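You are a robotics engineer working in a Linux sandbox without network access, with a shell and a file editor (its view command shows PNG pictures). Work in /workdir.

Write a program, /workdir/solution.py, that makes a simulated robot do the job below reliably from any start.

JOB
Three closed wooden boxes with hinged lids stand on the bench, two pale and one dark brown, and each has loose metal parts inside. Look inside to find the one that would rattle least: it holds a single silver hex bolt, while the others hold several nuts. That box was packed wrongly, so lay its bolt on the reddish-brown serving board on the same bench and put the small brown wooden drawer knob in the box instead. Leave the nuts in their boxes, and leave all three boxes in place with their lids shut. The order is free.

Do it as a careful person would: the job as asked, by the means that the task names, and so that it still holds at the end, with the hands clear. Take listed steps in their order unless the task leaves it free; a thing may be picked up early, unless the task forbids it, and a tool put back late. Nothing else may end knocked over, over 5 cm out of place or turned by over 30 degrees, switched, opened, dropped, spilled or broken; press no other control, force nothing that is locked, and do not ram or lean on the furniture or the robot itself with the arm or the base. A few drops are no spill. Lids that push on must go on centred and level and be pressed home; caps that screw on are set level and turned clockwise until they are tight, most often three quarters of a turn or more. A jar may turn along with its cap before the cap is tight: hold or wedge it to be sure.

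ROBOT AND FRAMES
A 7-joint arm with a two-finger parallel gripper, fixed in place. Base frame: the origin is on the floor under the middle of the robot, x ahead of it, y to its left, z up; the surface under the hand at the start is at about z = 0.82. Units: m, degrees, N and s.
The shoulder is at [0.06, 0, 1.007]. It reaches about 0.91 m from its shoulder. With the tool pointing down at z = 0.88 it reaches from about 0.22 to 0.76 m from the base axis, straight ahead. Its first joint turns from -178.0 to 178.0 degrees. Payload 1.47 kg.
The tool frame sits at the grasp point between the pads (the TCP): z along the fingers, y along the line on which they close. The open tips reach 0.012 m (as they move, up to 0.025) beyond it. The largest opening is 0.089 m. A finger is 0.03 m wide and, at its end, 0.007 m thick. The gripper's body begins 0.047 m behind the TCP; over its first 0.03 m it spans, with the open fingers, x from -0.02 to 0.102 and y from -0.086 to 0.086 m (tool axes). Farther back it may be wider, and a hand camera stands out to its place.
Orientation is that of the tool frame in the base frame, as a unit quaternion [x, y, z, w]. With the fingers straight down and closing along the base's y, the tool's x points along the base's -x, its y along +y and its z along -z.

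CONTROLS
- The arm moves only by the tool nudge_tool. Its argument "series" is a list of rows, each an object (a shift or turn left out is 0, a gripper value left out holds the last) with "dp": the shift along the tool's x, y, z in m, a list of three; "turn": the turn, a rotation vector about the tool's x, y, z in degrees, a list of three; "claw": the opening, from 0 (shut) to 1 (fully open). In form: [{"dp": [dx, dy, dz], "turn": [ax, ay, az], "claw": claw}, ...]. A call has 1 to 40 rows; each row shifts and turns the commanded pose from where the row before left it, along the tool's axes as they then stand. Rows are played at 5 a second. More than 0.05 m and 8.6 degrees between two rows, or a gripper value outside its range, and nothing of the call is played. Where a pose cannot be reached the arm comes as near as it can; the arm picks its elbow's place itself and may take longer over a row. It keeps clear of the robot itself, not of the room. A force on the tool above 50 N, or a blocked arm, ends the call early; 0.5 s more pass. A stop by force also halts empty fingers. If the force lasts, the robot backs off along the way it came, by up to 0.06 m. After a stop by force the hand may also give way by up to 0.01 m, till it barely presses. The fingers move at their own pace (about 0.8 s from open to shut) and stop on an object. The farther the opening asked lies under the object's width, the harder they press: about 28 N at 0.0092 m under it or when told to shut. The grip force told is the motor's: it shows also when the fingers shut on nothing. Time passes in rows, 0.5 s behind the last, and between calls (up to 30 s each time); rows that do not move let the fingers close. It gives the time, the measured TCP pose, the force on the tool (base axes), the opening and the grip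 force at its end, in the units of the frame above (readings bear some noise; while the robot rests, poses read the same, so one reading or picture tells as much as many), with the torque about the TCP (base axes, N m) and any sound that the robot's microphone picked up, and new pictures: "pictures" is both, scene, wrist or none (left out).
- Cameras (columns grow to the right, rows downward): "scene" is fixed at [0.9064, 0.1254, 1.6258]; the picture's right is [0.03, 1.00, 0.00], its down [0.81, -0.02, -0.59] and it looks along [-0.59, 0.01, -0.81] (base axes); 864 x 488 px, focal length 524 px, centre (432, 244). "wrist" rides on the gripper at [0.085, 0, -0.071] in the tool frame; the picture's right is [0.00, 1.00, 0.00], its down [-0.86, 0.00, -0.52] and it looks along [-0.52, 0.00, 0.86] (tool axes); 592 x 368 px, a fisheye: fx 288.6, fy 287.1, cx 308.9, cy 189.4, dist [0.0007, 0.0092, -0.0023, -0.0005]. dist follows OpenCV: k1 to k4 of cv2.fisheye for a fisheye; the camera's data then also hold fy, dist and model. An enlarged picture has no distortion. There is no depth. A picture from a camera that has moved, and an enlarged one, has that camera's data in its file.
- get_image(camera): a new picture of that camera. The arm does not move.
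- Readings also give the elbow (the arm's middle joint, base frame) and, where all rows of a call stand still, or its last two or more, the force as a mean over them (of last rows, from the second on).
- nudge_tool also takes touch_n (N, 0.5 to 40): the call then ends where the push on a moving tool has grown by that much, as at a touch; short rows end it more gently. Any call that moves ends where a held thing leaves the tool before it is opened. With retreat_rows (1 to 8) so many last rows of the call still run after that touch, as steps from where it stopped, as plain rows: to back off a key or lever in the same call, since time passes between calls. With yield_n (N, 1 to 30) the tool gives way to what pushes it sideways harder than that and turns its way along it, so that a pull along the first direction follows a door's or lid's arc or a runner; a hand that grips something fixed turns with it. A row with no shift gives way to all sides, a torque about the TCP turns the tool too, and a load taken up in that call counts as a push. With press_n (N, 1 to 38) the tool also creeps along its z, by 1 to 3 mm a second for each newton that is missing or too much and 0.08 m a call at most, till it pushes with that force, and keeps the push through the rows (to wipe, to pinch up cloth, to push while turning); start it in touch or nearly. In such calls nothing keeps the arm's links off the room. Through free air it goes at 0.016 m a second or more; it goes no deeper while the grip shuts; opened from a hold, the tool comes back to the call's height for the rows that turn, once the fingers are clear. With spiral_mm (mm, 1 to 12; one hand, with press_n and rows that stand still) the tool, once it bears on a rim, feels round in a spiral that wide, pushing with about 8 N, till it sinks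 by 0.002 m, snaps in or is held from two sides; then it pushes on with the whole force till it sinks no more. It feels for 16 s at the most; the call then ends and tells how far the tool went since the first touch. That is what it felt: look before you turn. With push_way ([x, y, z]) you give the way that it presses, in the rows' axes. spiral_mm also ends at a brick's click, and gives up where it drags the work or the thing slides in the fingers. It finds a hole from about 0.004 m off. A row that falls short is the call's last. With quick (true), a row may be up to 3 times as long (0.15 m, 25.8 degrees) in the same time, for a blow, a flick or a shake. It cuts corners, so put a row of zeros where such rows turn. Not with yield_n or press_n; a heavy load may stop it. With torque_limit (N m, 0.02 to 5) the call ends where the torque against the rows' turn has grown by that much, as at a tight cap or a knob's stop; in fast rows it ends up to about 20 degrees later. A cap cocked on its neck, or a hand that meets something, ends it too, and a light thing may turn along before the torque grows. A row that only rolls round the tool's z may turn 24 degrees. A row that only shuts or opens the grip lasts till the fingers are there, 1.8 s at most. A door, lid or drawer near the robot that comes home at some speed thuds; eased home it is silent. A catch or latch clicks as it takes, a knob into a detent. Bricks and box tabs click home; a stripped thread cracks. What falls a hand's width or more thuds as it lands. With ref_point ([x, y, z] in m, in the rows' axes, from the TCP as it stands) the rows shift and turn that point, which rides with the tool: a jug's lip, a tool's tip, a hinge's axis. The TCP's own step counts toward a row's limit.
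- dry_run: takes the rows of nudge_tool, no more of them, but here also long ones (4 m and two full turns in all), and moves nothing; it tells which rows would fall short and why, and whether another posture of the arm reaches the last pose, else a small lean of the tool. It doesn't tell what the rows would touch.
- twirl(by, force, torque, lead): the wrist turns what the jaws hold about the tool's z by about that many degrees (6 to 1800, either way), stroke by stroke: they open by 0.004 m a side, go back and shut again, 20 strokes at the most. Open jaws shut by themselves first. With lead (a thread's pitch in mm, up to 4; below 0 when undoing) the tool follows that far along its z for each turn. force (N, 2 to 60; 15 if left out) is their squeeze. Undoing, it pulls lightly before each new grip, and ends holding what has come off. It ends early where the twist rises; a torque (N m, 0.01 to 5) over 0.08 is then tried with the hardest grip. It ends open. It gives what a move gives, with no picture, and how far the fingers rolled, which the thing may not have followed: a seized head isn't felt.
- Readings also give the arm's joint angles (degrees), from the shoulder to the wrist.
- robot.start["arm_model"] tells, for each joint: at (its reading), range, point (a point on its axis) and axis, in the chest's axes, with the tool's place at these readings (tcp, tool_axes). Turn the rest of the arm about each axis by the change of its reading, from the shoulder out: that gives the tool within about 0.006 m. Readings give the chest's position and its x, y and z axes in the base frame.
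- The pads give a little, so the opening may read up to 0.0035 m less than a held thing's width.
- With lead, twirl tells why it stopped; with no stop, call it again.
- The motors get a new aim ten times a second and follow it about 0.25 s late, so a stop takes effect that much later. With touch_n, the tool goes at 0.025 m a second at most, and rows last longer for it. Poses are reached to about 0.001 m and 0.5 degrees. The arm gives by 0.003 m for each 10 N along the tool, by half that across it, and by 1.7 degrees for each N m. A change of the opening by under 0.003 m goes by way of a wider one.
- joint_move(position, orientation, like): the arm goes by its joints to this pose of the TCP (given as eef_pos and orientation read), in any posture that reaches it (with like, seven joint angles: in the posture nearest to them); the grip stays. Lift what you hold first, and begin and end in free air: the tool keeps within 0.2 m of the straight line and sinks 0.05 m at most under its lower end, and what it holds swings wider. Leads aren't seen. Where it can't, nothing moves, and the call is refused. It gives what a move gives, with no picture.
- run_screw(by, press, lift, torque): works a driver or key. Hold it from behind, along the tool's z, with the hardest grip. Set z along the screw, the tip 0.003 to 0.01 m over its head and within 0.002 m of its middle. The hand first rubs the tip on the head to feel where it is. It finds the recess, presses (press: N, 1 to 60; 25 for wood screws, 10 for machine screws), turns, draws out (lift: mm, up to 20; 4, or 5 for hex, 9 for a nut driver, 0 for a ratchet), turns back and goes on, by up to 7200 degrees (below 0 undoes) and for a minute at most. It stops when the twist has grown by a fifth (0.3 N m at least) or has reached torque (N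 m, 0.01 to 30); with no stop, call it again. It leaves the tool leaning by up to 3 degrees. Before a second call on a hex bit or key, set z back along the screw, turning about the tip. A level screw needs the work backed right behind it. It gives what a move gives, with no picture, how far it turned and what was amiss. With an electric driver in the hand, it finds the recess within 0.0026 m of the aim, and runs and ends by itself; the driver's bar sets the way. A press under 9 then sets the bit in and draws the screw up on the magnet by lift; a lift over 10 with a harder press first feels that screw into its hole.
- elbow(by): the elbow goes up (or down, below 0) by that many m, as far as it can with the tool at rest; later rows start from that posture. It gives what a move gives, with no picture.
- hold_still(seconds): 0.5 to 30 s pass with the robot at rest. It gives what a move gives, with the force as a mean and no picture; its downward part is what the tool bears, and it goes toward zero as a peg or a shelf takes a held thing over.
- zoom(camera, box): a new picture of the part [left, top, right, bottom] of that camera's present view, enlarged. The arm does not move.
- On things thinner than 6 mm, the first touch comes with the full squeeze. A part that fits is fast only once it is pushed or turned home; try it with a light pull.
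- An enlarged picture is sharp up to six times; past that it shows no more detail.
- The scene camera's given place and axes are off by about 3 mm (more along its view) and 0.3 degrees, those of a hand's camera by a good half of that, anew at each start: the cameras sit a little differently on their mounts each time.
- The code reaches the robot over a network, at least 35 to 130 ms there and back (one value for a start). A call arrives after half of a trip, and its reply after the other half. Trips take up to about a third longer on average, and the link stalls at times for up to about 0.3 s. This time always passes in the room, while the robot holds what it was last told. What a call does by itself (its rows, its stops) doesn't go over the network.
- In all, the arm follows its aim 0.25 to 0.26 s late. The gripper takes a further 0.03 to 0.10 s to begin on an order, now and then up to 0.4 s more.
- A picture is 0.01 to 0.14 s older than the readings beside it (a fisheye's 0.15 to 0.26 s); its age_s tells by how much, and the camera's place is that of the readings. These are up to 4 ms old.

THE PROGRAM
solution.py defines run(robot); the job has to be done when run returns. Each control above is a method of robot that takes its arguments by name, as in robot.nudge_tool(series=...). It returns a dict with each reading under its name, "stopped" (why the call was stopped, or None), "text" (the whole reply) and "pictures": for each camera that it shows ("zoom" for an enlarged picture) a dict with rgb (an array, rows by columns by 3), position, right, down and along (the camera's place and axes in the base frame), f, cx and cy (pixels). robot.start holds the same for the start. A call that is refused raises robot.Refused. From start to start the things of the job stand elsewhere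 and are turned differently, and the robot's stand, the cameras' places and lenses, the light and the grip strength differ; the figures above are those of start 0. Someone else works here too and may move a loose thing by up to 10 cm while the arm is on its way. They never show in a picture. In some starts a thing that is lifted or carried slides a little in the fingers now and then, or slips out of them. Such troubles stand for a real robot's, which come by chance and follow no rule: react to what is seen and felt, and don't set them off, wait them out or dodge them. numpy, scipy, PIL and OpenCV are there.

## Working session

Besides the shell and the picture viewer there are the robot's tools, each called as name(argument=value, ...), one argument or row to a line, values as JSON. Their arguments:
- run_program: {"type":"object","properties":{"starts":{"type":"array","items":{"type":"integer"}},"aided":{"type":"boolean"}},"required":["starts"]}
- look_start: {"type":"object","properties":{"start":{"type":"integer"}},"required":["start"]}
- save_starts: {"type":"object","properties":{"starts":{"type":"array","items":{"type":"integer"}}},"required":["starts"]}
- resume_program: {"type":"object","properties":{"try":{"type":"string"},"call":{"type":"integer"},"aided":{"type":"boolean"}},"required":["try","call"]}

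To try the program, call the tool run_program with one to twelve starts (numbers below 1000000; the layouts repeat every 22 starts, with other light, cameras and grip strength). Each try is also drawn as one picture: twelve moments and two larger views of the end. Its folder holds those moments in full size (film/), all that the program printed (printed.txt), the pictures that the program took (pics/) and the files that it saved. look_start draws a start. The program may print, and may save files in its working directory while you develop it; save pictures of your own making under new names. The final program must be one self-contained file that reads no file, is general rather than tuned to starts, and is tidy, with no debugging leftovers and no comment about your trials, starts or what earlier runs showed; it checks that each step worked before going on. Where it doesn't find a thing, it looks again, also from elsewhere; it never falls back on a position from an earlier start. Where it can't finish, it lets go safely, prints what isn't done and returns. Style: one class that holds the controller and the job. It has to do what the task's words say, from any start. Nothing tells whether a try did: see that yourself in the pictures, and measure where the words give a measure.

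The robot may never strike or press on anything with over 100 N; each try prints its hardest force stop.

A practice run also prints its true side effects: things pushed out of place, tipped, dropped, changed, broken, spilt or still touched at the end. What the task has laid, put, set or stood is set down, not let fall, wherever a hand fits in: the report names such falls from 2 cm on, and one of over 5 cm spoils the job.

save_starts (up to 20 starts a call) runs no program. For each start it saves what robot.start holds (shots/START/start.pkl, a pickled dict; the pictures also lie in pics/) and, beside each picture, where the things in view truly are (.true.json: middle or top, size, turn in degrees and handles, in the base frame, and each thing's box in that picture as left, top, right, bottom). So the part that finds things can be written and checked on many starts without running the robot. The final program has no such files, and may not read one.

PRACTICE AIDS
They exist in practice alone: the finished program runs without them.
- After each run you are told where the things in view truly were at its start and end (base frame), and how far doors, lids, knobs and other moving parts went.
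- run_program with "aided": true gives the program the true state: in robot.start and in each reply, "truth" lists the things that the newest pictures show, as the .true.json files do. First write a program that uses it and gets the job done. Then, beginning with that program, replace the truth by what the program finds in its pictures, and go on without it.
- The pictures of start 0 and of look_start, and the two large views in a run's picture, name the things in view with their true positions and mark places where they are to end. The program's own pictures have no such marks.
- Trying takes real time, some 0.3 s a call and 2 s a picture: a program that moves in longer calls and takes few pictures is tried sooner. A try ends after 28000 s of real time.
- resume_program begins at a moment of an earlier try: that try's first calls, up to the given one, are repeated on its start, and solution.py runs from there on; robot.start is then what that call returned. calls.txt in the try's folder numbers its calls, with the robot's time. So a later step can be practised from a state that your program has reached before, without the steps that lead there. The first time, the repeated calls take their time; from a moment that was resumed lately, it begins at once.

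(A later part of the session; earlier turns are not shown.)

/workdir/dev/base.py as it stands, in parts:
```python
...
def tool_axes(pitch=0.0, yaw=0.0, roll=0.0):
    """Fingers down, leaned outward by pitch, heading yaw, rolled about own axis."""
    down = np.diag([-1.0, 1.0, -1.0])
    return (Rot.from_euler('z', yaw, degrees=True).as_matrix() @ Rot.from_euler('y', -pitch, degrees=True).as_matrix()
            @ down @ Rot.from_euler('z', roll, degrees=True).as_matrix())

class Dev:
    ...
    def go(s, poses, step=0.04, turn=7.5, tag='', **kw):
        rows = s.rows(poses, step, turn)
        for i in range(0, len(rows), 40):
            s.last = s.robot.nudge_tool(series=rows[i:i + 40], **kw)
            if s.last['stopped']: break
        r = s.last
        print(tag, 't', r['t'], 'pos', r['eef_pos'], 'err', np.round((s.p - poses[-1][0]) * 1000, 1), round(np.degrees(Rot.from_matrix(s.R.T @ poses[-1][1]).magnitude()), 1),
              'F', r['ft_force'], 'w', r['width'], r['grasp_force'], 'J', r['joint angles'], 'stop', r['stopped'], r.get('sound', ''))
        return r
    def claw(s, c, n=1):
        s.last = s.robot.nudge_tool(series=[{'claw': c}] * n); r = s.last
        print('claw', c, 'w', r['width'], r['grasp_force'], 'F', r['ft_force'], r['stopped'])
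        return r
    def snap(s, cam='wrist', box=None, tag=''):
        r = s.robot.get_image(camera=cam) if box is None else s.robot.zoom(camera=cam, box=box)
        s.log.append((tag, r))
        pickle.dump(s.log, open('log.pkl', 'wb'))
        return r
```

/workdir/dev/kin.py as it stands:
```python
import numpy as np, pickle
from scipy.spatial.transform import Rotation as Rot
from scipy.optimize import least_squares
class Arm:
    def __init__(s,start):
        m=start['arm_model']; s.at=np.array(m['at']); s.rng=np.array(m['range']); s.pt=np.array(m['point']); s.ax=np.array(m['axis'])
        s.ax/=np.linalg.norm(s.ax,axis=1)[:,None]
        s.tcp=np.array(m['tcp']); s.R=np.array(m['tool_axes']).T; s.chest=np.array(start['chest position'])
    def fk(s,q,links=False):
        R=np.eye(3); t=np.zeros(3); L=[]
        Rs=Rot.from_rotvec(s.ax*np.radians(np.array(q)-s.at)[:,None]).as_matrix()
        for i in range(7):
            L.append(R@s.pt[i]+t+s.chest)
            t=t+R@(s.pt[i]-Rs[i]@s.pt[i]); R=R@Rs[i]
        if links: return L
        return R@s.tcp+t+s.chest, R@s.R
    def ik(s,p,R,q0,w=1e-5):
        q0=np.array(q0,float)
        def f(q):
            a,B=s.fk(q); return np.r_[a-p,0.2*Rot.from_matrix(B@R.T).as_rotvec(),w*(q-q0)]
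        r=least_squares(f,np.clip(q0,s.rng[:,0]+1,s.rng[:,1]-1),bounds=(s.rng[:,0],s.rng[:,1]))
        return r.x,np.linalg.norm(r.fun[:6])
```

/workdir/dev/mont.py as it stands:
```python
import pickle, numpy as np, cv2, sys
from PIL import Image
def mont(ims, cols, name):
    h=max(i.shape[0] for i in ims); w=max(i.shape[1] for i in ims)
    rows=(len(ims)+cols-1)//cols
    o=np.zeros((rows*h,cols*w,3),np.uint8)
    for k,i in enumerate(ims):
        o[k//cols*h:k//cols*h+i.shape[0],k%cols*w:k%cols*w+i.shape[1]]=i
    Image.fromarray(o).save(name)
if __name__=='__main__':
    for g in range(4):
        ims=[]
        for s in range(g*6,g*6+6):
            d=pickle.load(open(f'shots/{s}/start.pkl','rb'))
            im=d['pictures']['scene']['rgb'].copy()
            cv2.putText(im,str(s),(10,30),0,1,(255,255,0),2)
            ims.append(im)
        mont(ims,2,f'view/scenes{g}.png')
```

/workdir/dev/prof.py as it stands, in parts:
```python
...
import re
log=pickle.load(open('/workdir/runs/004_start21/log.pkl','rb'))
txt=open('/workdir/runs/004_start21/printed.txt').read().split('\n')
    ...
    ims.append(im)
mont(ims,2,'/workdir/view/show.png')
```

```bash
cd /workdir; cat >> dev/base.py <<'E'
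    def jump(s, p, R, like, tag=''):
        s.last = r = s.robot.joint_move(position=list(map(float,p)), orientation=Rot.from_matrix(R).as_quat().tolist(), like=list(map(float,like)))
        print(tag,'jump t', r['t'], 'err', np.round((s.p - p) * 1000, 1), 'J', r['joint angles'], 'like',np.round(like), r['stopped'])
        return r
E
cat > solution.py <<'E'
import sys, os
sys.path.insert(0,'/workdir/dev')
from base import *
from kin import Arm
def lid(r,b):
    L=[t['now'] for t in r['truth'] if t['name']=='hinged box lid' and np.linalg.norm(np.array(t['pivot'][:2])-b-[0.056,0])<0.03]
    B=[(np.round((t['centre'][:2]-b)*1000).tolist(),t['yaw']) for t in r['truth'] if t['name']=='hinged box' and np.linalg.norm(t['centre'][:2]-b)<0.03]
    return L,B
def run(robot):
    d=Dev(robot); A=Arm(robot.start)
    def jump(p,R):
        h=np.degrees(np.arctan2(p[1],p[0]-0.06))
        j7=h-180 if R[0,0]<0 else h
        q,e=A.ik(np.array(p),R,[h,10,0,90,0,80,j7]); d.jump(np.array(p),R,q)
    jump([0.42,0.30,1.15],tool_axes(0))
    r=d.snap(tag='survey')
    lids=[t for t in r['truth'] if t['name']=='hinged box lid']; lids.sort(key=lambda t:t['centre'][0]*2+t['centre'][1])
    b0=np.array(lids[0]['pivot'][:2])-[0.056,0]
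    for k,off in enumerate(([0,0],[0,0.22],[0.2,0.17])):
        b=b0+off; piv=np.array([b[0]+0.056,b[1],0.88])
        flat=k==2
        def pose(phi):
            th=55+15*phi/100 if flat else 10+10*phi/100
            R=tool_axes(th,0,180 if flat else 0)
            g=piv+Rot.from_euler('y',phi,degrees=True).apply([-0.124,0,0.006])
            return g-R@np.array([-0.009,0,0.020]),R
        p,R=pose(0)
        jump(p+[-0.02,0,0.15],R)
        d.claw(0.62)
        d.go([(p-0.04*R[:,2],R)]); d.snap(tag=f'pre{k}'); d.go([(p,R)],step=0.01)
        d.snap(tag=f'at{k}')
        d.claw(0.42,2)
        for a in ((10,20,30,40,50),(60,70,80,90,99)):
            r=d.go([pose(x) for x in a],step=0.012); print(r.get('heard'),lid(d.snap(tag=f'open{k}'),b))
        r=d.claw(0.62,2); print(r.get('heard'))
        p,R=pose(99)
        d.go([(p-0.03*R[:,2]+[0,0,0.03],R)])
        if flat: V=tool_axes(45,0,180); cam=np.array([b[0]-0.03,b[1],1.13])
        else: V=tool_axes(0); cam=np.array([b[0]-0.06,b[1],1.10])
        q=cam-V@np.array([0.085,0,-0.071])
        d.go([(q,V,1.0)])
        r=d.snap(tag=f'in{k}'); print(lid(r,b)); print('CONTENT',k,b,[t for t in r['truth'] if 'nut' in t['name'] or 'bolt' in t['name']])
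        c=r['pictures']['wrist']; v=np.array([b[0],b[1],0.83])-c['position']; x,y,z=v@c['right'],v@c['down'],v@c['along']
        th=np.arctan2(np.hypot(x,y),z)/np.hypot(x,y); u,w=c['cx']+c['f']*x*th,c['cy']+c['f']*y*th
        d.snap(box=[int(u-100),int(max(w-100,0)),int(u+100),int(w+100)],tag=f'zin{k}')
        d.go([(p-0.03*R[:,2]+[0,0,0.03],R,0.62),(p-0.03*R[:,2],R)])
        p,R=pose(100)
        d.go([(p,R)],step=0.01); d.snap(tag=f'top{k}')
        d.claw(0.42,2)
        for a in ((90,80,70,60,50),(40,30,20,10,5,0)):
            r=d.go([pose(x) for x in a],step=0.012); print(r.get('heard'),lid(d.snap(tag=f'shut{k}'),b))
        r=d.claw(0.62,2); print(r.get('heard'))
        p,R=pose(0)
        d.go([(p-0.04*R[:,2],R),(p+[-0.02,0,0.15],R)])
E
```

```text
(no output)
```

run_program(
  starts=[0],
  aided=true,
)

```text
start 0: the program crashed; ended at 13 s after 11 calls; force stops 0; side effects: box walnut lid is still touched; picture: runs/005_start0/film.png
truly, at the start (base frame, m): hinged box lid middle [0.469, 0.27, 0.886], turned to -0.0 degrees (shut 0.0, open 100.0); serving board middle [0.475, 0.051, 0.828], turned -105.0 degrees; drawer knob middle [0.668, 0.183, 0.837], turned -103.0 degrees; hinged box middle [0.47, 0.27, 0.85], turned -90.0 degrees; third bench vice jaw middle [0.346, -0.06, 0.788], slid to 0.006 (shut 0.0, open 0.06); third bench vice handle middle [0.298, -0.06, 0.78], turned to 540.0 degrees (shut 0.0, open 5400.0); serving board middle [0.583, -0.16, 0.828], turned -71.0 degrees
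truly, at the end (base frame, m): hinged box lid middle [0.494, 0.271, 0.928], turned to 50.6 degrees (shut 0.0, open 100.0); hex bolt middle [0.468, 0.27, 0.833], turned -88.0 degrees; serving board middle [0.475, 0.051, 0.828], turned -105.0 degrees; drawer knob middle [0.668, 0.183, 0.837], turned -103.0 degrees; hinged box top [0.47, 0.271, 0.828], turned -90.0 degrees; hinged box middle [0.47, 0.271, 0.85], turned -90.0 degrees; hinged box lid middle [0.469, 0.49, 0.886], turned to -0.0 degrees (shut 0.0, open 100.0); hinged box middle [0.47, 0.49, 0.85], turned -90.0 degrees; hinged box lid middle [0.669, 0.44, 0.886], turned to -0.0 degrees (shut 0.0, open 100.0); hinged box middle [0.67, 0.44, 0.85], turned -90.0 degrees; third bench vice jaw middle [0.346, -0.06, 0.788], slid to 0.006 (shut 0.0, open 0.06); third bench vice handle middle [0.298, -0.06, 0.78], turned to 540.0 degrees (shut 0.0, open 5400.0)
truly, parts that move: hinged box lid turns from 0 (shut) to 100 (open) degrees: -0 at the start, -0 to -0 on the way, -0 at the end; third bench vice jaw slides from 0 (shut) to 60 (open) mm: 6 at the start, 6 to 6 on the way, 6 at the end; third bench vice handle turns from 0 (shut) to 5400 (open) degrees: 540 at the start, 540 to 540 on the way, 540 at the end; hinged box lid turns from 0 (shut) to 100 (open) degrees: -0 at the start, -0 to -0 on the way, 0 at the end; hinged box lid turns from 0 (shut) to 100 (open) degrees: -0 at the start, -0 to -0 on the way, -0 at the end; hinged box lid turns from 0 (shut) to 100 (open) degrees: -0 at the start, -0 to -0 on the way, -0 at the end; hinged box lid turns from 0 (shut) to 100 (open) degrees: 50.6 at the start, 50.6 to 50.6 on the way, 50.6 at the end
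 jump t 2.3 err [-0.4 -0.2  0. ] J [43.9, 0.3, -4.1, 86.5, -0.1, 93.0, -140.0] like [  40.    1.   -0.   86.   -0.   93. -140.] None
 jump t 4.8 err [0.7 0.1 0.1] J [40.5, -19.2, 3.6, 124.0, -6.1, 68.0, -134.3] like [  41.  -19.    3.  124.   -6.   68. -134.] None
claw 0.62 w 0.0547 0.0 F [0.1, 0.0, 0.5] None
 t 7.1 pos [0.3824, 0.2697, 0.9436] err [-0.3 -0.3  0.1] 0.2 F [-0.4, -0.3, 0.1] w 0.0547 0.2 J [39.5, -12.9, 3.2, 136.7, -7.9, 49.1, -132.7] stop None 
 t 8.8 pos [0.39, 0.2698, 0.9047] err [ 0.3 -0.2  0.6] 0.5 F [0.1, 0.4, 0.0] w 0.0547 0.1 J [38.8, -8.4, 3.0, 139.2, -9.2, 42.1, -131.4] stop None 
claw 0.42 w 0.0397 7.6 F [-0.1, 0.2, 0.3] None
 t 12.8 pos [0.4363, 0.271, 0.9961] err [-0.7  1.   0.3] 0.3 F [-0.7, 0.4, 0.0] w 0.0397 7.9 J [37.3, -10.6, 2.3, 127.2, -11.8, 52.2, -134.1] stop None 
Traceback (most recent call last):
  File "solution.py", line 34, in run
    r=d.go([pose(x) for x in a],step=0.012); print(r.get('heard'),lid(d.snap(tag=f'open{k}'),b))
                                                                  ~~~^^^^^^^^^^^^^^^^^^^^^^^^^^
  File "solution.py", line 7, in lid
    B=[(np.round((t['centre'][:2]-b)*1000).tolist(),t['yaw']) for t in r['truth'] if t['name']=='hinged box' and np.linalg.norm(t['centre'][:2]-b)<0.03]
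                                                                                                                                ~^^^^^^^^^^
KeyError: 'centre'
```

```bash
cd /workdir; sed -i "s/if t\['name'\]=='hinged box' and np/if t['name']=='hinged box' and 'centre' in t and np/" solution.py; sed -i "s/print('CONTENT',k,b,\[t for t in r\['truth'\] if 'nut' in t\['name'\] or 'bolt' in t\['name'\]\])/print('CONTENT',k,b,[t for t in r['truth'] if 'nut' in t['name'] or 'bolt' in t['name'] or 'top' in t])/" solution.py
```

```text
(no output)
```

run_program(
  starts=[0],
  aided=true,
)

```text
start 0: the program ran to its end; ended at 98 s after 80 calls; force stops 0; side effects: none; picture: runs/006_start0/film.png
truly, at the start (base frame, m): hinged box lid middle [0.469, 0.27, 0.886], turned to -0.0 degrees (shut 0.0, open 100.0); serving board middle [0.475, 0.051, 0.828], turned -105.0 degrees; drawer knob middle [0.668, 0.183, 0.837], turned -103.0 degrees; hinged box middle [0.47, 0.27, 0.85], turned -90.0 degrees; third bench vice jaw middle [0.346, -0.06, 0.788], slid to 0.006 (shut 0.0, open 0.06); third bench vice handle middle [0.298, -0.06, 0.78], turned to 540.0 degrees (shut 0.0, open 5400.0); serving board middle [0.583, -0.16, 0.828], turned -71.0 degrees
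truly, at the end (base frame, m): hinged box lid middle [0.465, 0.27, 0.886], turned to -0.0 degrees (shut 0.0, open 100.0); serving board middle [0.475, 0.051, 0.828], turned -105.0 degrees; drawer knob middle [0.668, 0.183, 0.837], turned -103.0 degrees; hinged box lid middle [0.666, 0.441, 0.886], turned to -0.0 degrees (shut 0.0, open 100.0); hinged box lid middle [0.465, 0.489, 0.886], turned to -0.0 degrees (shut 0.0, open 100.0); hinged box middle [0.668, 0.441, 0.85], turned -90.0 degrees; hex nut middle [0.668, 0.441, 0.832], turned -90.0 degrees; hinged box middle [0.467, 0.489, 0.85], turned -90.0 degrees; hex nut middle [0.668, 0.411, 0.832], turned -90.0 degrees; hex nut middle [0.668, 0.471, 0.832], turned -90.0 degrees; hinged box middle [0.467, 0.27, 0.85], turned -90.0 degrees
truly, parts that move: hinged box lid turns from 0 (shut) to 100 (open) degrees: -0 at the start, -0 to -0 on the way, -0 at the end; third bench vice jaw slides from 0 (shut) to 60 (open) mm: 6 at the start, 6 to 6 on the way, 6 at the end; third bench vice handle turns from 0 (shut) to 5400 (open) degrees: 540 at the start, 540 to 540 on the way, 540 at the end; hinged box lid turns from 0 (shut) to 100 (open) degrees: -0 at the start, -0 to -0 on the way, 0 at the end; hinged box lid turns from 0 (shut) to 100 (open) degrees: -0 at the start, -0 to -0 on the way, -0 at the end; hinged box lid turns from 0 (shut) to 100 (open) degrees: -0 at the start, -0 to -0 on the way, -0 at the end; hinged box lid turns from 0 (shut) to 100 (open) degrees: 50.3 at the start, 50.3 to 50.3 on the way, 50.3 at the end; hinged box lid turns from 0 (shut) to 100 (open) degrees: 99.1 at the start, 99 to 99.1 on the way, 99 at the end
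.2 0.4 0.8] 0.3 F [0.0, -0.2, -1.3] w 0.04 5.7 J [52.2, 29.1, -9.9, 92.1, -78.8, 35.3, 104.8] stop None 
None ([51.2], [([1.0, -0.0], -91.0)])
 t 79.8 pos [0.7341, 0.4411, 1.0162] err [-1.5  1.1 -0.7] 0.4 F [0.7, -1.8, 1.9] w 0.04 5.5 J [47.0, 42.9, -12.5, 72.2, -81.4, 31.8, 103.4] stop None 
None ([97.8], [([2.0, 1.0], -90.0)])
claw 0.62 w 0.055 0.1 F [-0.3, 0.7, 0.1] None
None
 t 82.7 pos [0.706, 0.4397, 1.0576] err [-1.5 -0.3  0.4] 0.2 F [0.0, 0.4, -0.1] w 0.055 0.0 J [48.9, 35.2, -11.8, 78.2, -80.1, 33.9, 101.2] stop None 
 t 84.0 pos [0.6327, 0.4396, 1.0218] err [ 2.6 -0.4  2.1] 0.3 F [-0.3, 0.0, -1.3] w 0.0887 0.1 J [41.9, 28.1, 2.6, 84.4, -48.4, 42.8, 73.1] stop None 
([97.8], [([2.0, 1.0], -90.0)])
CONTENT 2 [0.67 0.44] [{'name': 'hex nut', 'centre': [0.672, 0.441, 0.832], 'size': [0.02, 0.017, 0.008], 'yaw': -90.0, 'tilt': 0, 'foot_top_z': [0.828, 0.836]}, {'name': 'hex nut', 'centre': [0.672, 0.411, 0.832], 'size': [0.02, 0.017, 0.008], 'yaw': -90.0, 'tilt': 0, 'foot_top_z': [0.828, 0.836]}, {'name': 'hex nut', 'centre': [0.672, 0.471, 0.832], 'size': [0.02, 0.017, 0.008], 'yaw': -90.0, 'tilt': 0, 'foot_top_z': [0.828, 0.836]}, {'name': 'hex nut', 'centre': [0.466, 0.459, 0.832], 'size': [0.02, 0.017, 0.008], 'yaw': -90.0, 'tilt': 0, 'foot_top_z': [0.828, 0.836]}, {'name': 'hex nut', 'centre': [0.467, 0.489, 0.832], 'size': [0.02, 0.017, 0.008], 'yaw': -90.0, 'tilt': 0, 'foot_top_z': [0.828, 0.836]}, {'name': 'hex nut', 'centre': [0.467, 0.519, 0.832], 'size': [0.02, 0.017, 0.008], 'yaw': -90.0, 'tilt': 0, 'foot_top_z': [0.828, 0.836]}]
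 t 86.0 pos [0.7059, 0.4399, 1.0257] err [-1.6 -0.1 -1.5] 0.3 F [-1.1, 0.2, -0.4] w 0.055 0.0 J [50.1, 37.3, -13.5, 79.2, -82.6, 33.1, 105.8] stop None 
 t 87.4 pos [0.7368, 0.4399, 1.0177] err [-0.9 -0.1  1.3] 0.1 F [-0.4, 0.4, 0.3] w 0.055 0.0 J [47.0, 43.1, -13.0, 71.7, -80.7, 31.4, 103.2] stop None 
claw 0.42 w 0.04 5.4 F [0.0, 1.4, 0.3] None
 t 91.5 pos [0.6385, 0.4394, 0.9956] err [ 1.2 -0.6 -0.5] 0.4 F [0.7, 0.3, -0.6] w 0.04 5.4 J [52.8, 29.1, -10.5, 92.4, -79.1, 35.6, 105.3] stop None 
None ([48.0], [([1.0, -1.0], -90.0)])
 t 94.2 pos [0.5918, 0.4407, 0.9076] err [1.  0.7 2.8] 0.5 F [0.3, 0.3, 3.6] w 0.04 5.5 J [53.8, 30.7, -8.8, 99.8, -79.4, 33.4, 112.1] stop None 
thud ([-0.0], [([-2.0, 1.0], -90.0)])
claw 0.62 w 0.0548 0.1 F [-0.4, 0.2, -0.4] None
None
 t 97.6 pos [0.5713, 0.4385, 1.0513] err [ 0.5 -1.5 -3.5] 0.5 F [-0.1, 0.3, -0.5] w 0.0548 0.0 J [53.0, 16.8, -4.2, 98.8, -63.4, 42.4, 90.1] stop None
```

```bash
cd /workdir; grep -v "^ t\|^claw" runs/006_start0/printed.txt | cut -c1-420 | grep -v "^None$"; cat > dev/showlog.py <<'E'
import sys,glob; sys.path.insert(0,'/workdir/dev')
from mont import *
cols=int(sys.argv[2]); ims=[]
for rn in sys.argv[1].split(','):
  run=glob.glob(f'/workdir/runs/{rn}*')[0]
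  log=pickle.load(open(run+'/log.pkl','rb'))
  for k in sys.argv[3:]:
    for tag,r in log:
        if tag.startswith(k):
            im=list(r['pictures'].values())[0]['rgb'].copy()
            if im.shape[0]>400: im=cv2.resize(im,(int(im.shape[1]*368/im.shape[0]),368),interpolation=cv2.INTER_AREA)
            cv2.putText(im,rn+' '+tag,(5,20),0,0.6,(0,255,255),2); ims.append(im)
mont(ims,cols,'/workdir/view/show.png')
E
python3 dev/showlog.py 006 3 pre in zin top
```

```text
 jump t 1.9 err [-0.4  0.3 -0.2] J [44.7, 0.6, -4.9, 86.1, 0.2, 93.4, -140.2] like [  40.    1.   -0.   86.   -0.   93. -140.] None
 jump t 3.5 err [-0.2  0.2 -0.4] J [40.8, -19.3, 3.3, 124.2, -6.2, 68.0, -134.2] like [  41.  -19.    3.  124.   -6.   68. -134.] None
None ([50.3], [([1.0, 1.0], -90.0)])
None ([99.1], [([4.0, -1.0], -90.0)])
([99.1], [([4.0, -1.0], -90.0)])
CONTENT 0 [0.47 0.27] [{'name': 'hex bolt', 'centre': [0.471, 0.269, 0.833], 'size': [0.05, 0.014, 0.014], 'yaw': -88.0, 'tilt': 23, 'foot_top_z': [0.823, 0.844]}, {'name': 'hinged box', 'top': [0.474, 0.269, 0.828], 'size': [0.136, 0.086], 'yaw': -90.0}]
None ([50.3], [([-2.0, 1.0], -90.0)])
thud ([-0.0], [([-3.0, 0.0], -90.0)])
 jump t 34.4 err [ 0.9 -1.   0.9] J [59.9, 15.9, 1.3, 84.0, -9.4, 75.4, -116.8] like [  61.   16.   -0.   84.   -9.   75. -117.] None
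None ([50.2], [([3.0, 1.0], -90.0)])
None ([98.8], [([5.0, -1.0], -90.0)])
([98.7], [([5.0, -1.0], -90.0)])
CONTENT 1 [0.47 0.49] [{'name': 'hex bolt', 'centre': [0.465, 0.27, 0.833], 'size': [0.05, 0.014, 0.014], 'yaw': -88.0, 'tilt': 23, 'foot_top_z': [0.823, 0.844]}, {'name': 'hinged box', 'top': [0.467, 0.27, 0.828], 'size': [0.136, 0.086], 'yaw': -90.0}, {'name': 'hex nut', 'centre': [0.475, 0.489, 0.832], 'size': [0.02, 0.017, 0.008], 'yaw': -90.0, 'tilt': 0, 'foot_top_z': [0.828, 0.836]}, {'name': 'hex nut', 'centre
None ([52.6], [([-8.0, 1.0], -90.0)])
thud ([-0.0], [([-3.0, -1.0], -90.0)])
 jump t 69.3 err [-0.1 -0.  -0.3] J [54.4, 16.8, -5.5, 98.5, -63.2, 42.6, 90.3] like [ 54.  17.  -5.  99. -63.  43.  90.] None
None ([51.2], [([1.0, -0.0], -91.0)])
None ([97.8], [([2.0, 1.0], -90.0)])
([97.8], [([2.0, 1.0], -90.0)])
CONTENT 2 [0.67 0.44] [{'name': 'hex nut', 'centre': [0.672, 0.441, 0.832], 'size': [0.02, 0.017, 0.008], 'yaw': -90.0, 'tilt': 0, 'foot_top_z': [0.828, 0.836]}, {'name': 'hex nut', 'centre': [0.672, 0.411, 0.832], 'size': [0.02, 0.017, 0.008], 'yaw': -90.0, 'tilt': 0, 'foot_top_z': [0.828, 0.836]}, {'name': 'hex nut', 'centre': [0.672, 0.471, 0.832], 'size': [0.02, 0.017, 0.008], 'yaw': -90.0, 'tilt': 0, 'foot_top_z
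None ([48.0], [([1.0, -1.0], -90.0)])
thud ([-0.0], [([-2.0, 1.0], -90.0)])
```

View /workdir/view/show.png

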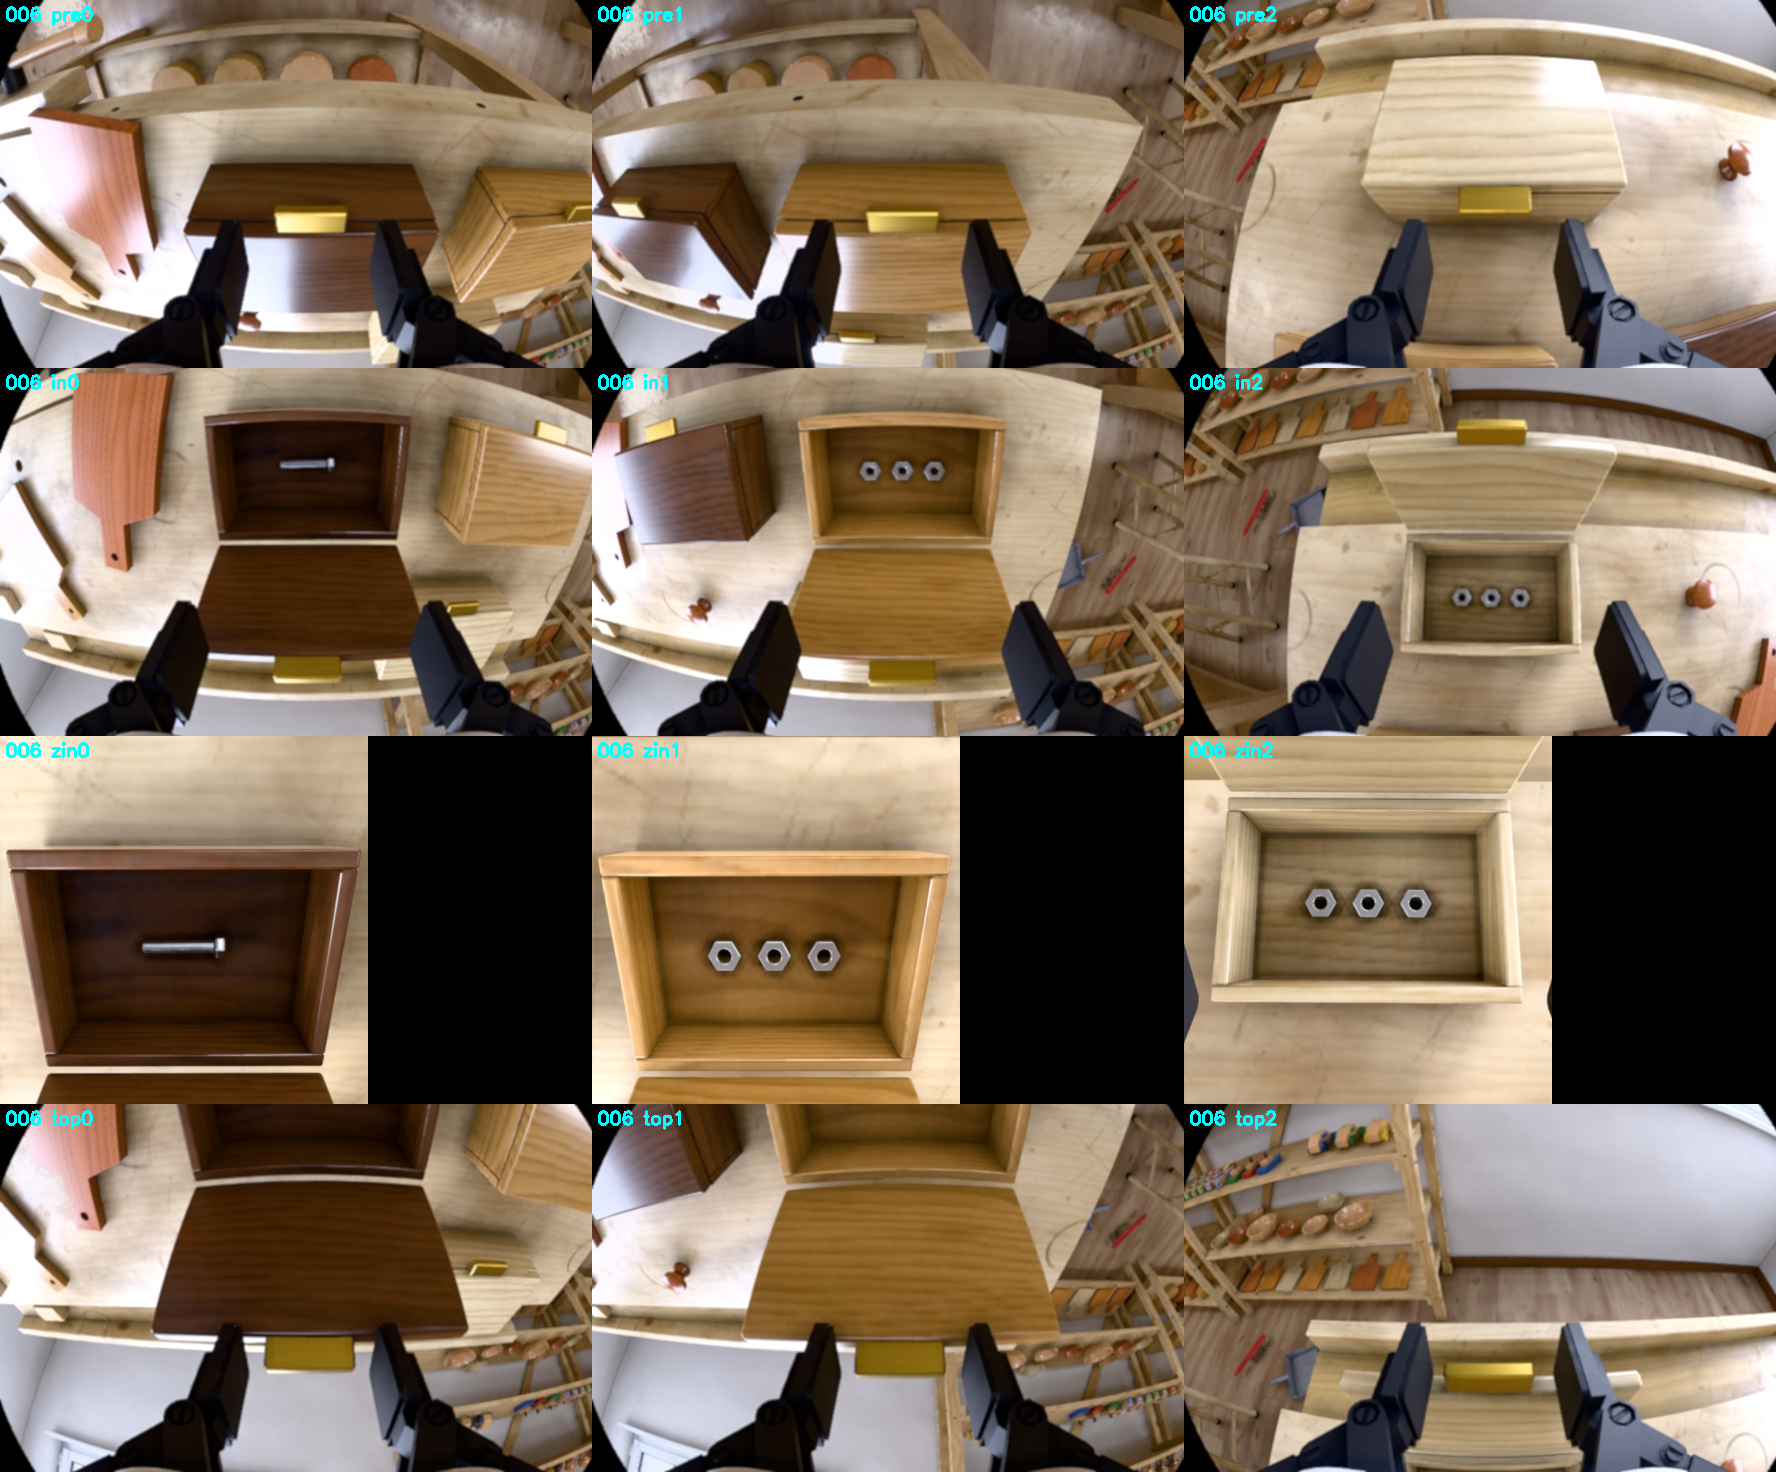

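```bash
cd /workdir
cat > solution.py <<'E'
import sys, os
sys.path.insert(0,'/workdir/dev')
from base import *
from kin import Arm
def state(r,b):
    L=[t for t in r['truth'] if t['name']=='hinged box lid' and np.linalg.norm(np.array(t['pivot'][:2])-b-[0.056,0])<0.04][0]
    return np.array(L['pivot']),L['now'],L['axis']
def run(robot):
    d=Dev(robot); A=Arm(robot.start)
    import io,contextlib
    def jump(p,R):
        h=np.degrees(np.arctan2(p[1],p[0]-0.06))
        j7=h-180 if R[0,0]<0 else h
        q,e=A.ik(np.array(p),R,[h,10,0,90,0,80,j7]); d.jump(np.array(p),R,q)
    jump([0.42,0.30,1.15],tool_axes(0))
    r=d.snap(tag='survey')
    lids=[t for t in r['truth'] if t['name']=='hinged box lid']; lids.sort(key=lambda t:t['centre'][0]*2+t['centre'][1])
    b=np.array(lids[0]['pivot'][:2])-[0.056,0]+[0,0.22]
    first=True
    for claw,bias,step,th0,th1 in ((0.42,0,0.005,10,20),(0.42,0.002,0.012,10,20),(0.435,0,0.012,10,20),(0.435,0.002,0.006,10,20),(0.42,0.0,0.012,20,10)):
        piv=state(d.snap(),b)[0]; p0=piv.copy()
        def pose(phi,bi=0):
            th=th0+(th1-th0)*phi/100
            R=tool_axes(th,0,0)
            g=piv+Rot.from_euler('y',phi,degrees=True).apply([-0.124,0,0.006])-[0,0,bi]
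            return g-R@np.array([-0.009,0,0.020]),R
        p,R=pose(0)
        if first: jump(p+[-0.02,0,0.15],R); first=False
        d.claw(0.62)
        d.go([(p,R)],step=0.02)
        d.claw(claw,2); out=f'RES {claw,bias,step,th0,th1} gf {d.last["grasp_force"]} '
        for a in ((5,10,15,20,25),(30,35,40,45,50),(55,60,65,70,75),(80,85,90,95)):
            r=d.go([pose(x,bias*np.sin(np.radians(x))**2) for x in a],step=step); s=state(d.snap(),b); out+=f"| {s[1]} {np.round((s[0]-p0)*1000)} F{r['ft_force'][2]} {r.get('heard','')}"
        r=d.claw(0.62,2); piv,ang,_=state(d.snap(),b); out+=f' rel {ang} {np.round((piv-p0)*1000)}\nRES      '
        d.go([pose(ang)]); d.claw(claw,2)
        for a in ((90,85,80,75),(70,65,60,55,50),(45,40,35,30,25),(20,15,10,7,5,4,3,2,1.5,1,0.5,0)):
            r=d.go([pose(x,bias*min(1,(ang-x)/20)) for x in a],step=step); s=state(d.snap(),b); out+=f"| {s[1]} {np.round((s[0]-p0)*1000)} F{r['ft_force'][2]} {r.get('heard','')}"
        r=d.claw(0.62,2); print(out,r.get('heard'))
E
```

```text
(no output)
```

run_program(
  starts=[0],
  aided=true,
)

```text
start 0: the program ran to its end; ended at 141 s after 128 calls; force stops 0; side effects: none; picture: runs/007_start0/film.png
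truly, at the start (base frame, m): hinged box lid middle [0.469, 0.27, 0.886], turned to -0.0 degrees (shut 0.0, open 100.0); serving board middle [0.475, 0.051, 0.828], turned -105.0 degrees; drawer knob middle [0.668, 0.183, 0.837], turned -103.0 degrees; hinged box middle [0.47, 0.27, 0.85], turned -90.0 degrees; third bench vice jaw middle [0.346, -0.06, 0.788], slid to 0.006 (shut 0.0, open 0.06); third bench vice handle middle [0.298, -0.06, 0.78], turned to 540.0 degrees (shut 0.0, open 5400.0); serving board middle [0.583, -0.16, 0.828], turned -71.0 degrees
truly, at the end (base frame, m): hinged box lid middle [0.469, 0.27, 0.886], turned to -0.0 degrees (shut 0.0, open 100.0); serving board middle [0.475, 0.051, 0.828], turned -105.0 degrees; drawer knob middle [0.668, 0.183, 0.837], turned -103.0 degrees; hinged box lid middle [0.47, 0.487, 0.886], turned to -0.0 degrees (shut 0.0, open 100.0); hinged box middle [0.471, 0.487, 0.85], turned -90.0 degrees; hinged box middle [0.47, 0.27, 0.85], turned -90.0 degrees; hinged box lid middle [0.669, 0.44, 0.886], turned to -0.0 degrees (shut 0.0, open 100.0); hinged box middle [0.67, 0.44, 0.85], turned -90.0 degrees
truly, parts that move: hinged box lid turns from 0 (shut) to 100 (open) degrees: -0 at the start, -0 to -0 on the way, -0 at the end; third bench vice jaw slides from 0 (shut) to 60 (open) mm: 6 at the start, 6 to 6 on the way, 6 at the end; third bench vice handle turns from 0 (shut) to 5400 (open) degrees: 540 at the start, 540 to 540 on the way, 540 at the end; hinged box lid turns from 0 (shut) to 100 (open) degrees: -0 at the start, -0 to -0 on the way, -0 at the end; hinged box lid turns from 0 (shut) to 100 (open) degrees: -0 at the start, -0 to 75.6 on the way, 25.6 at the end; hinged box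 lid turns from 0 (shut) to 100 (open) degrees: -0 at the start, -0 to -0 on the way, -0 at the end; hinged box lid turns from 0 (shut) to 100 (open) degrees: 24.6 at the start, 24.6 to 50.2 on the way, 50.2 at the end; hinged box lid turns from 0 (shut) to 100 (open) degrees: 94.2 at the start, 73.8 to 94.2 on the way, 73.8 at the end
[0.3936, 0.4873, 0.9035] err [ 0.9 -0.7  1.4] 0.4 F [-0.2, -0.3, 1.4] w 0.04 3.1 J [57.1, 22.3, 1.5, 100.1, -11.5, 52.5, -115.2] stop None 
claw 0.62 w 0.0548 0.1 F [0.3, 0.4, 0.9] None
RES (0.435, 0.002, 0.006, 10, 20) gf 2.9 | 23.7 [1. 1. 0.] F0.1 | 49.4 [0. 0. 0.] F-0.7 | 74.1 [1. 0. 0.] F1.2 | 94.9 [ 1. -1.  0.] F-0.1  rel 94.9 [ 1. -1.  0.]
RES      | 74.7 [ 2. -1.  0.] F0.5 | 49.3 [ 1. -1.  0.] F-0.1 | 24.2 [-2. -1.  0.] F0.5 | -0.0 [-2. -1.  0.] F1.4 thud None
claw 0.62 w 0.0548 0.2 F [0.6, 0.1, 0.0] None
 t 120.1 pos [0.3871, 0.4875, 0.9015] err [ 0.4 -0.5 -0.2] 0.1 F [0.2, -0.4, 0.2] w 0.0548 0.1 J [62.6, 19.7, -1.5, 106.1, -23.6, 46.7, -103.6] stop None 
claw 0.42 w 0.0399 7.8 F [0.3, -0.2, 0.1] None
 t 122.9 pos [0.4022, 0.4873, 0.9547] err [ 0.6 -0.7  0.5] 0.1 F [-0.2, -0.5, 0.0] w 0.0399 7.5 J [59.8, 18.2, 0.0, 98.9, -18.6, 55.3, -110.5] stop None 
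 t 124.6 pos [0.4368, 0.489, 0.996] err [-0.2  1.   0.2] 0.3 F [0.0, 0.5, 1.0] w 0.0399 8.1 J [56.1, 21.7, 0.5, 86.7, -13.9, 64.2, -118.0] stop None 
 t 126.4 pos [0.487, 0.4881, 1.0191] err [0.4 0.1 0.2] 0.3 F [-0.3, 1.2, 2.6] w 0.0399 7.8 J [51.9, 29.4, 0.6, 71.1, -11.0, 72.3, -125.1] stop None 
 t 127.9 pos [0.5309, 0.4875, 1.0209] err [ 0.6 -0.5 -0.1] 0.3 F [0.0, 0.7, 0.9] w 0.0399 8.4 J [48.1, 38.4, 1.0, 56.1, -8.7, 78.4, -130.0] stop None 
claw 0.62 w 0.0549 0.1 F [-0.3, 0.2, 1.1] None
 t 130.2 pos [0.5336, 0.4881, 1.0213] err [-0.1  0.1  0.3] 0.3 F [0.4, 0.1, 0.9] w 0.0549 0.0 J [48.1, 39.9, 0.9, 53.5, -8.6, 79.8, -130.0] stop None 
claw 0.42 w 0.0398 5.1 F [1.4, -1.0, 0.8] None
 t 132.7 pos [0.489, 0.4886, 1.0182] err [-0.6  0.6 -0.7] 0.4 F [-0.6, 1.0, 1.8] w 0.0398 4.5 J [53.4, 29.6, -1.9, 70.9, -9.3, 71.9, -126.2] stop None 
 t 134.5 pos [0.4406, 0.4878, 0.9941] err [ 0.6 -0.2 -1.7] 0.3 F [-0.1, -1.0, 0.1] w 0.0398 6.7 J [57.2, 22.0, -1.3, 86.6, -13.2, 63.8, -118.7] stop None 
 t 136.2 pos [0.4046, 0.4888, 0.9554] err [0.  0.8 1.2] 0.3 F [1.0, -0.1, -0.3] w 0.0398 5.2 J [60.3, 18.5, -0.8, 98.4, -18.1, 55.2, -110.9] stop None 
 t 139.6 pos [0.3899, 0.4874, 0.9029] err [ 0.2 -0.6  1.2] 0.2 F [0.4, -1.3, 2.9] w 0.0398 5.7 J [62.1, 19.9, -1.2, 105.7, -23.9, 47.0, -103.7] stop None 
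claw 0.62 w 0.0548 0.0 F [-0.1, 0.0, -0.3] None
RES (0.42, 0.0, 0.012, 20, 10) gf 7.8 | 25.1 [ 2. -1.  0.] F0.0 | 49.7 [2. 1. 0.] F1.0 | 75.1 [3. 0. 0.] F2.6 | 95.2 [3. 0. 0.] F0.9  rel 95.2 [3. 0. 0.]
RES      | 74.6 [4. 1. 0.] F1.8 | 49.2 [ 4. -1.  0.] F0.1 | 25.4 [1. 0. 0.] F-0.3 | -0.0 [1. 0. 0.] F2.9 thud None
```

```bash
cd /workdir; grep RES runs/007*/printed.txt
```

```text
RES (0.42, 0, 0.005, 10, 20) gf 7.8 | 24.6 [1. 0. 0.] F-1.0 | 50.6 [0. 0. 0.] F-0.3 | 75.6 [0. 0. 0.] F-0.3 | 94.1 [5. 0. 0.] F-2.4  rel 94.2 [5. 0. 0.]
RES      | 73.8 [5. 0. 0.] F0.5 | 49.9 [4. 1. 0.] F0.3 | 25.2 [2. 0. 0.] F0.6 | -0.0 [2. 0. 0.] F1.8  None
RES (0.42, 0.002, 0.012, 10, 20) gf 5.5 | 25.5 [0. 0. 0.] F-0.9 | 50.4 [1. 0. 0.] F-1.0 | 75.6 [1. 0. 0.] F2.4 | 96.1 [ 2. -1.  0.] F0.8  rel 95.9 [ 2. -1.  0.]
RES      | 74.4 [ 3. -2.  0.] F1.9 | 48.8 [ 3. -2.  0.] F0.1 | 24.4 [-3. -1.  0.] F0.1 | -0.0 [-2. -1.  0.] F3.2 thud None
RES (0.435, 0, 0.012, 10, 20) gf 2.6 | 25.6 [0. 1. 0.] F0.3 | 50.0 [0. 0. 0.] F-0.7 | 75.9 [0. 0. 1.] F-1.7 | 95.0 [2. 0. 0.] F2.0  rel 95.0 [2. 0. 0.]
RES      | 75.3 [3. 0. 0.] F-0.2 | 50.2 [1. 1. 0.] F-0.1 | 25.0 [0. 0. 0.] F-0.1 | -0.0 [2. 0. 0.] F1.0 thud None
RES (0.435, 0.002, 0.006, 10, 20) gf 2.9 | 23.7 [1. 1. 0.] F0.1 | 49.4 [0. 0. 0.] F-0.7 | 74.1 [1. 0. 0.] F1.2 | 94.9 [ 1. -1.  0.] F-0.1  rel 94.9 [ 1. -1.  0.]
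RES      | 74.7 [ 2. -1.  0.] F0.5 | 49.3 [ 1. -1.  0.] F-0.1 | 24.2 [-2. -1.  0.] F0.5 | -0.0 [-2. -1.  0.] F1.4 thud None
RES (0.42, 0.0, 0.012, 20, 10) gf 7.8 | 25.1 [ 2. -1.  0.] F0.0 | 49.7 [2. 1. 0.] F1.0 | 75.1 [3. 0. 0.] F2.6 | 95.2 [3. 0. 0.] F0.9  rel 95.2 [3. 0. 0.]
RES      | 74.6 [4. 1. 0.] F1.8 | 49.2 [ 4. -1.  0.] F0.1 | 25.4 [1. 0. 0.] F-0.3 | -0.0 [1. 0. 0.] F2.9 thud None
```

```bash
cd /workdir
cat > solution.py <<'E'
import sys, os
sys.path.insert(0,'/workdir/dev')
from base import *
from kin import Arm
import builtins
def state(r,b):
    L=[t for t in r['truth'] if t['name']=='hinged box lid' and np.linalg.norm(np.array(t['pivot'][:2])-b-[0.056,0])<0.06][0]
    return np.array(L['pivot']),L['now']
def run(robot):
    d=Dev(robot); A=Arm(robot.start); d.log.append(('start',robot.start))
    def jump(p,R):
        h=np.degrees(np.arctan2(p[1],p[0]-0.06))
        j7=h-180 if R[0,0]<0 else h
        q,e=A.ik(np.array(p),R,[h,10,0,90,0,80,j7]); d.jump(np.array(p),R,q)
    def zoom(r,P,half,tag):
        c=r['pictures']['wrist']; v=np.array(P)-c['position']; x,y,z=v@c['right'],v@c['down'],v@c['along']
        th=np.arctan2(np.hypot(x,y),z)/np.hypot(x,y); u,w=c['cx']+c['f']*x*th,c['cy']+c['f']*y*th
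        return d.snap(box=[int(max(0,u-half)),int(max(w-half,0)),int(min(592,u+half)),int(min(368,w+half))],tag=tag)
    jump([0.45,0.33,1.14],tool_axes(0))
    r=d.snap(tag='surveyB')
    lids=[t for t in r['truth'] if t['name']=='hinged box lid']; lids.sort(key=lambda t:t['centre'][0]*2+t['centre'][1])
    b0=np.array(lids[0]['pivot'][:2])-[0.056,0]
    jump([0.50,0.22,1.17],tool_axes(31,0,180))
    r=d.snap(tag='surveyA')
    k=[t for t in r['truth'] if 'knob' in t['name']][0]['centre']
    zoom(r,k,50,'zknobA')
    V=tool_axes(31,0,180); jump(np.array([k[0]-0.02,k[1],1.09])-V@np.array([0.085,0,-0.071]),V)
    r=d.snap(tag='knob'); zoom(r,k,50,'zknobN')
    d.go([(d.p+[0,0,0.08],V)])
    for k,off in ((0,[0,0]),(1,[0,0.22]),(2,[0.2,0.17])):
        b=b0+off
        piv=state(r,b)[0]
        flat=k==2
        def pose(phi,bi=0):
            th=55+15*phi/100 if flat else 15+5*phi/100
            R=tool_axes(th,0,180 if flat else 0)
            g=piv+Rot.from_euler('y',phi,degrees=True).apply([-0.124,0,0.006])-[0,0,bi]
            return g-R@np.array([-0.009,0,0.020]),R
        p,R=pose(0)
        jump(p+[-0.02,0,0.15],R); r=d.snap(tag=f'hov{k}'); piv=state(r,b)[0]; p0=piv.copy(); p,R=pose(0)
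        d.go([(p-0.04*R[:,2],R,0.62)]); d.snap(tag=f'pre{k}'); d.go([(p,R)],step=0.01)
        d.claw(0.43,2)
        r=d.go([pose(x,0.0015*np.sin(np.radians(x))**2) for x in range(4,97,4)],step=0.012)
        d.claw(0.62,2)
        p,R=pose(96)
        if flat: V=tool_axes(45,0,180); cam=np.array([b[0]-0.03,b[1],1.13])
        else: V=tool_axes(0); cam=np.array([b[0]-0.065,b[1],1.10])
        q=cam-V@np.array([0.085,0,-0.071])
        d.go([(p-0.03*R[:,2]+[0,0,0.01],R),(q,V,1.0)])
        r=d.snap(tag=f'in{k}'); piv,ang=state(r,b)
        things=[(t['name'],np.round((t['centre'][:2]-piv[:2]+[0.056,0])*1000).tolist(),t['yaw']) for t in r['truth'] if ('nut' in t['name'] or 'bolt' in t['name']) and np.linalg.norm(t['centre'][:2]-b)<0.08]
        out=f'RES box{k} {b} ang {ang} drift {np.round((piv-p0)*1000)} {things}'
        zoom(r,[b[0],b[1],0.83],100,f'zin{k}')
        p,R=pose(ang)
        d.go([(p-0.035*R[:,2]+[0,0,0.02],R,0.62),(p-0.035*R[:,2],R)]); d.snap(tag=f'top{k}')
        d.go([(p,R)],step=0.01)
        d.claw(0.43,2)
        r=d.go([pose(x,0.001*min(1,(ang-x)/20)*min(1,x/20)) for x in list(np.arange(ang-4,8,-4))+[7,5.5,4,3.3,2.6,2,1.4,0.8,0.3,0]],step=0.012); out+=f" {r.get('heard')}"
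        r=d.claw(0.62,2); out+=f" {r.get('heard')}"
        p,R=pose(0)
        d.go([(p-0.04*R[:,2],R),(p+[-0.02,0,0.15],R)])
        r=d.snap(tag=f'end{k}'); piv,ang=state(r,b); print(out,ang,np.round((piv-p0)*1000))
        if k==1: jump([0.50,0.22,1.17],tool_axes(31,0,180)); r=d.snap(tag='surveyC')
E
sed -i "s/^        print(tag, 't', r\['t'\]/        if os.environ.get('V') or r['stopped']: print(tag, 't', r['t']/; s/^        print('claw'/        if os.environ.get('V'): print('claw'/; s/^        print(tag,'jump t'/        if os.environ.get('V') or r['stopped']: print(tag,'jump t'/" dev/base.py
```

```text
(no output)
```

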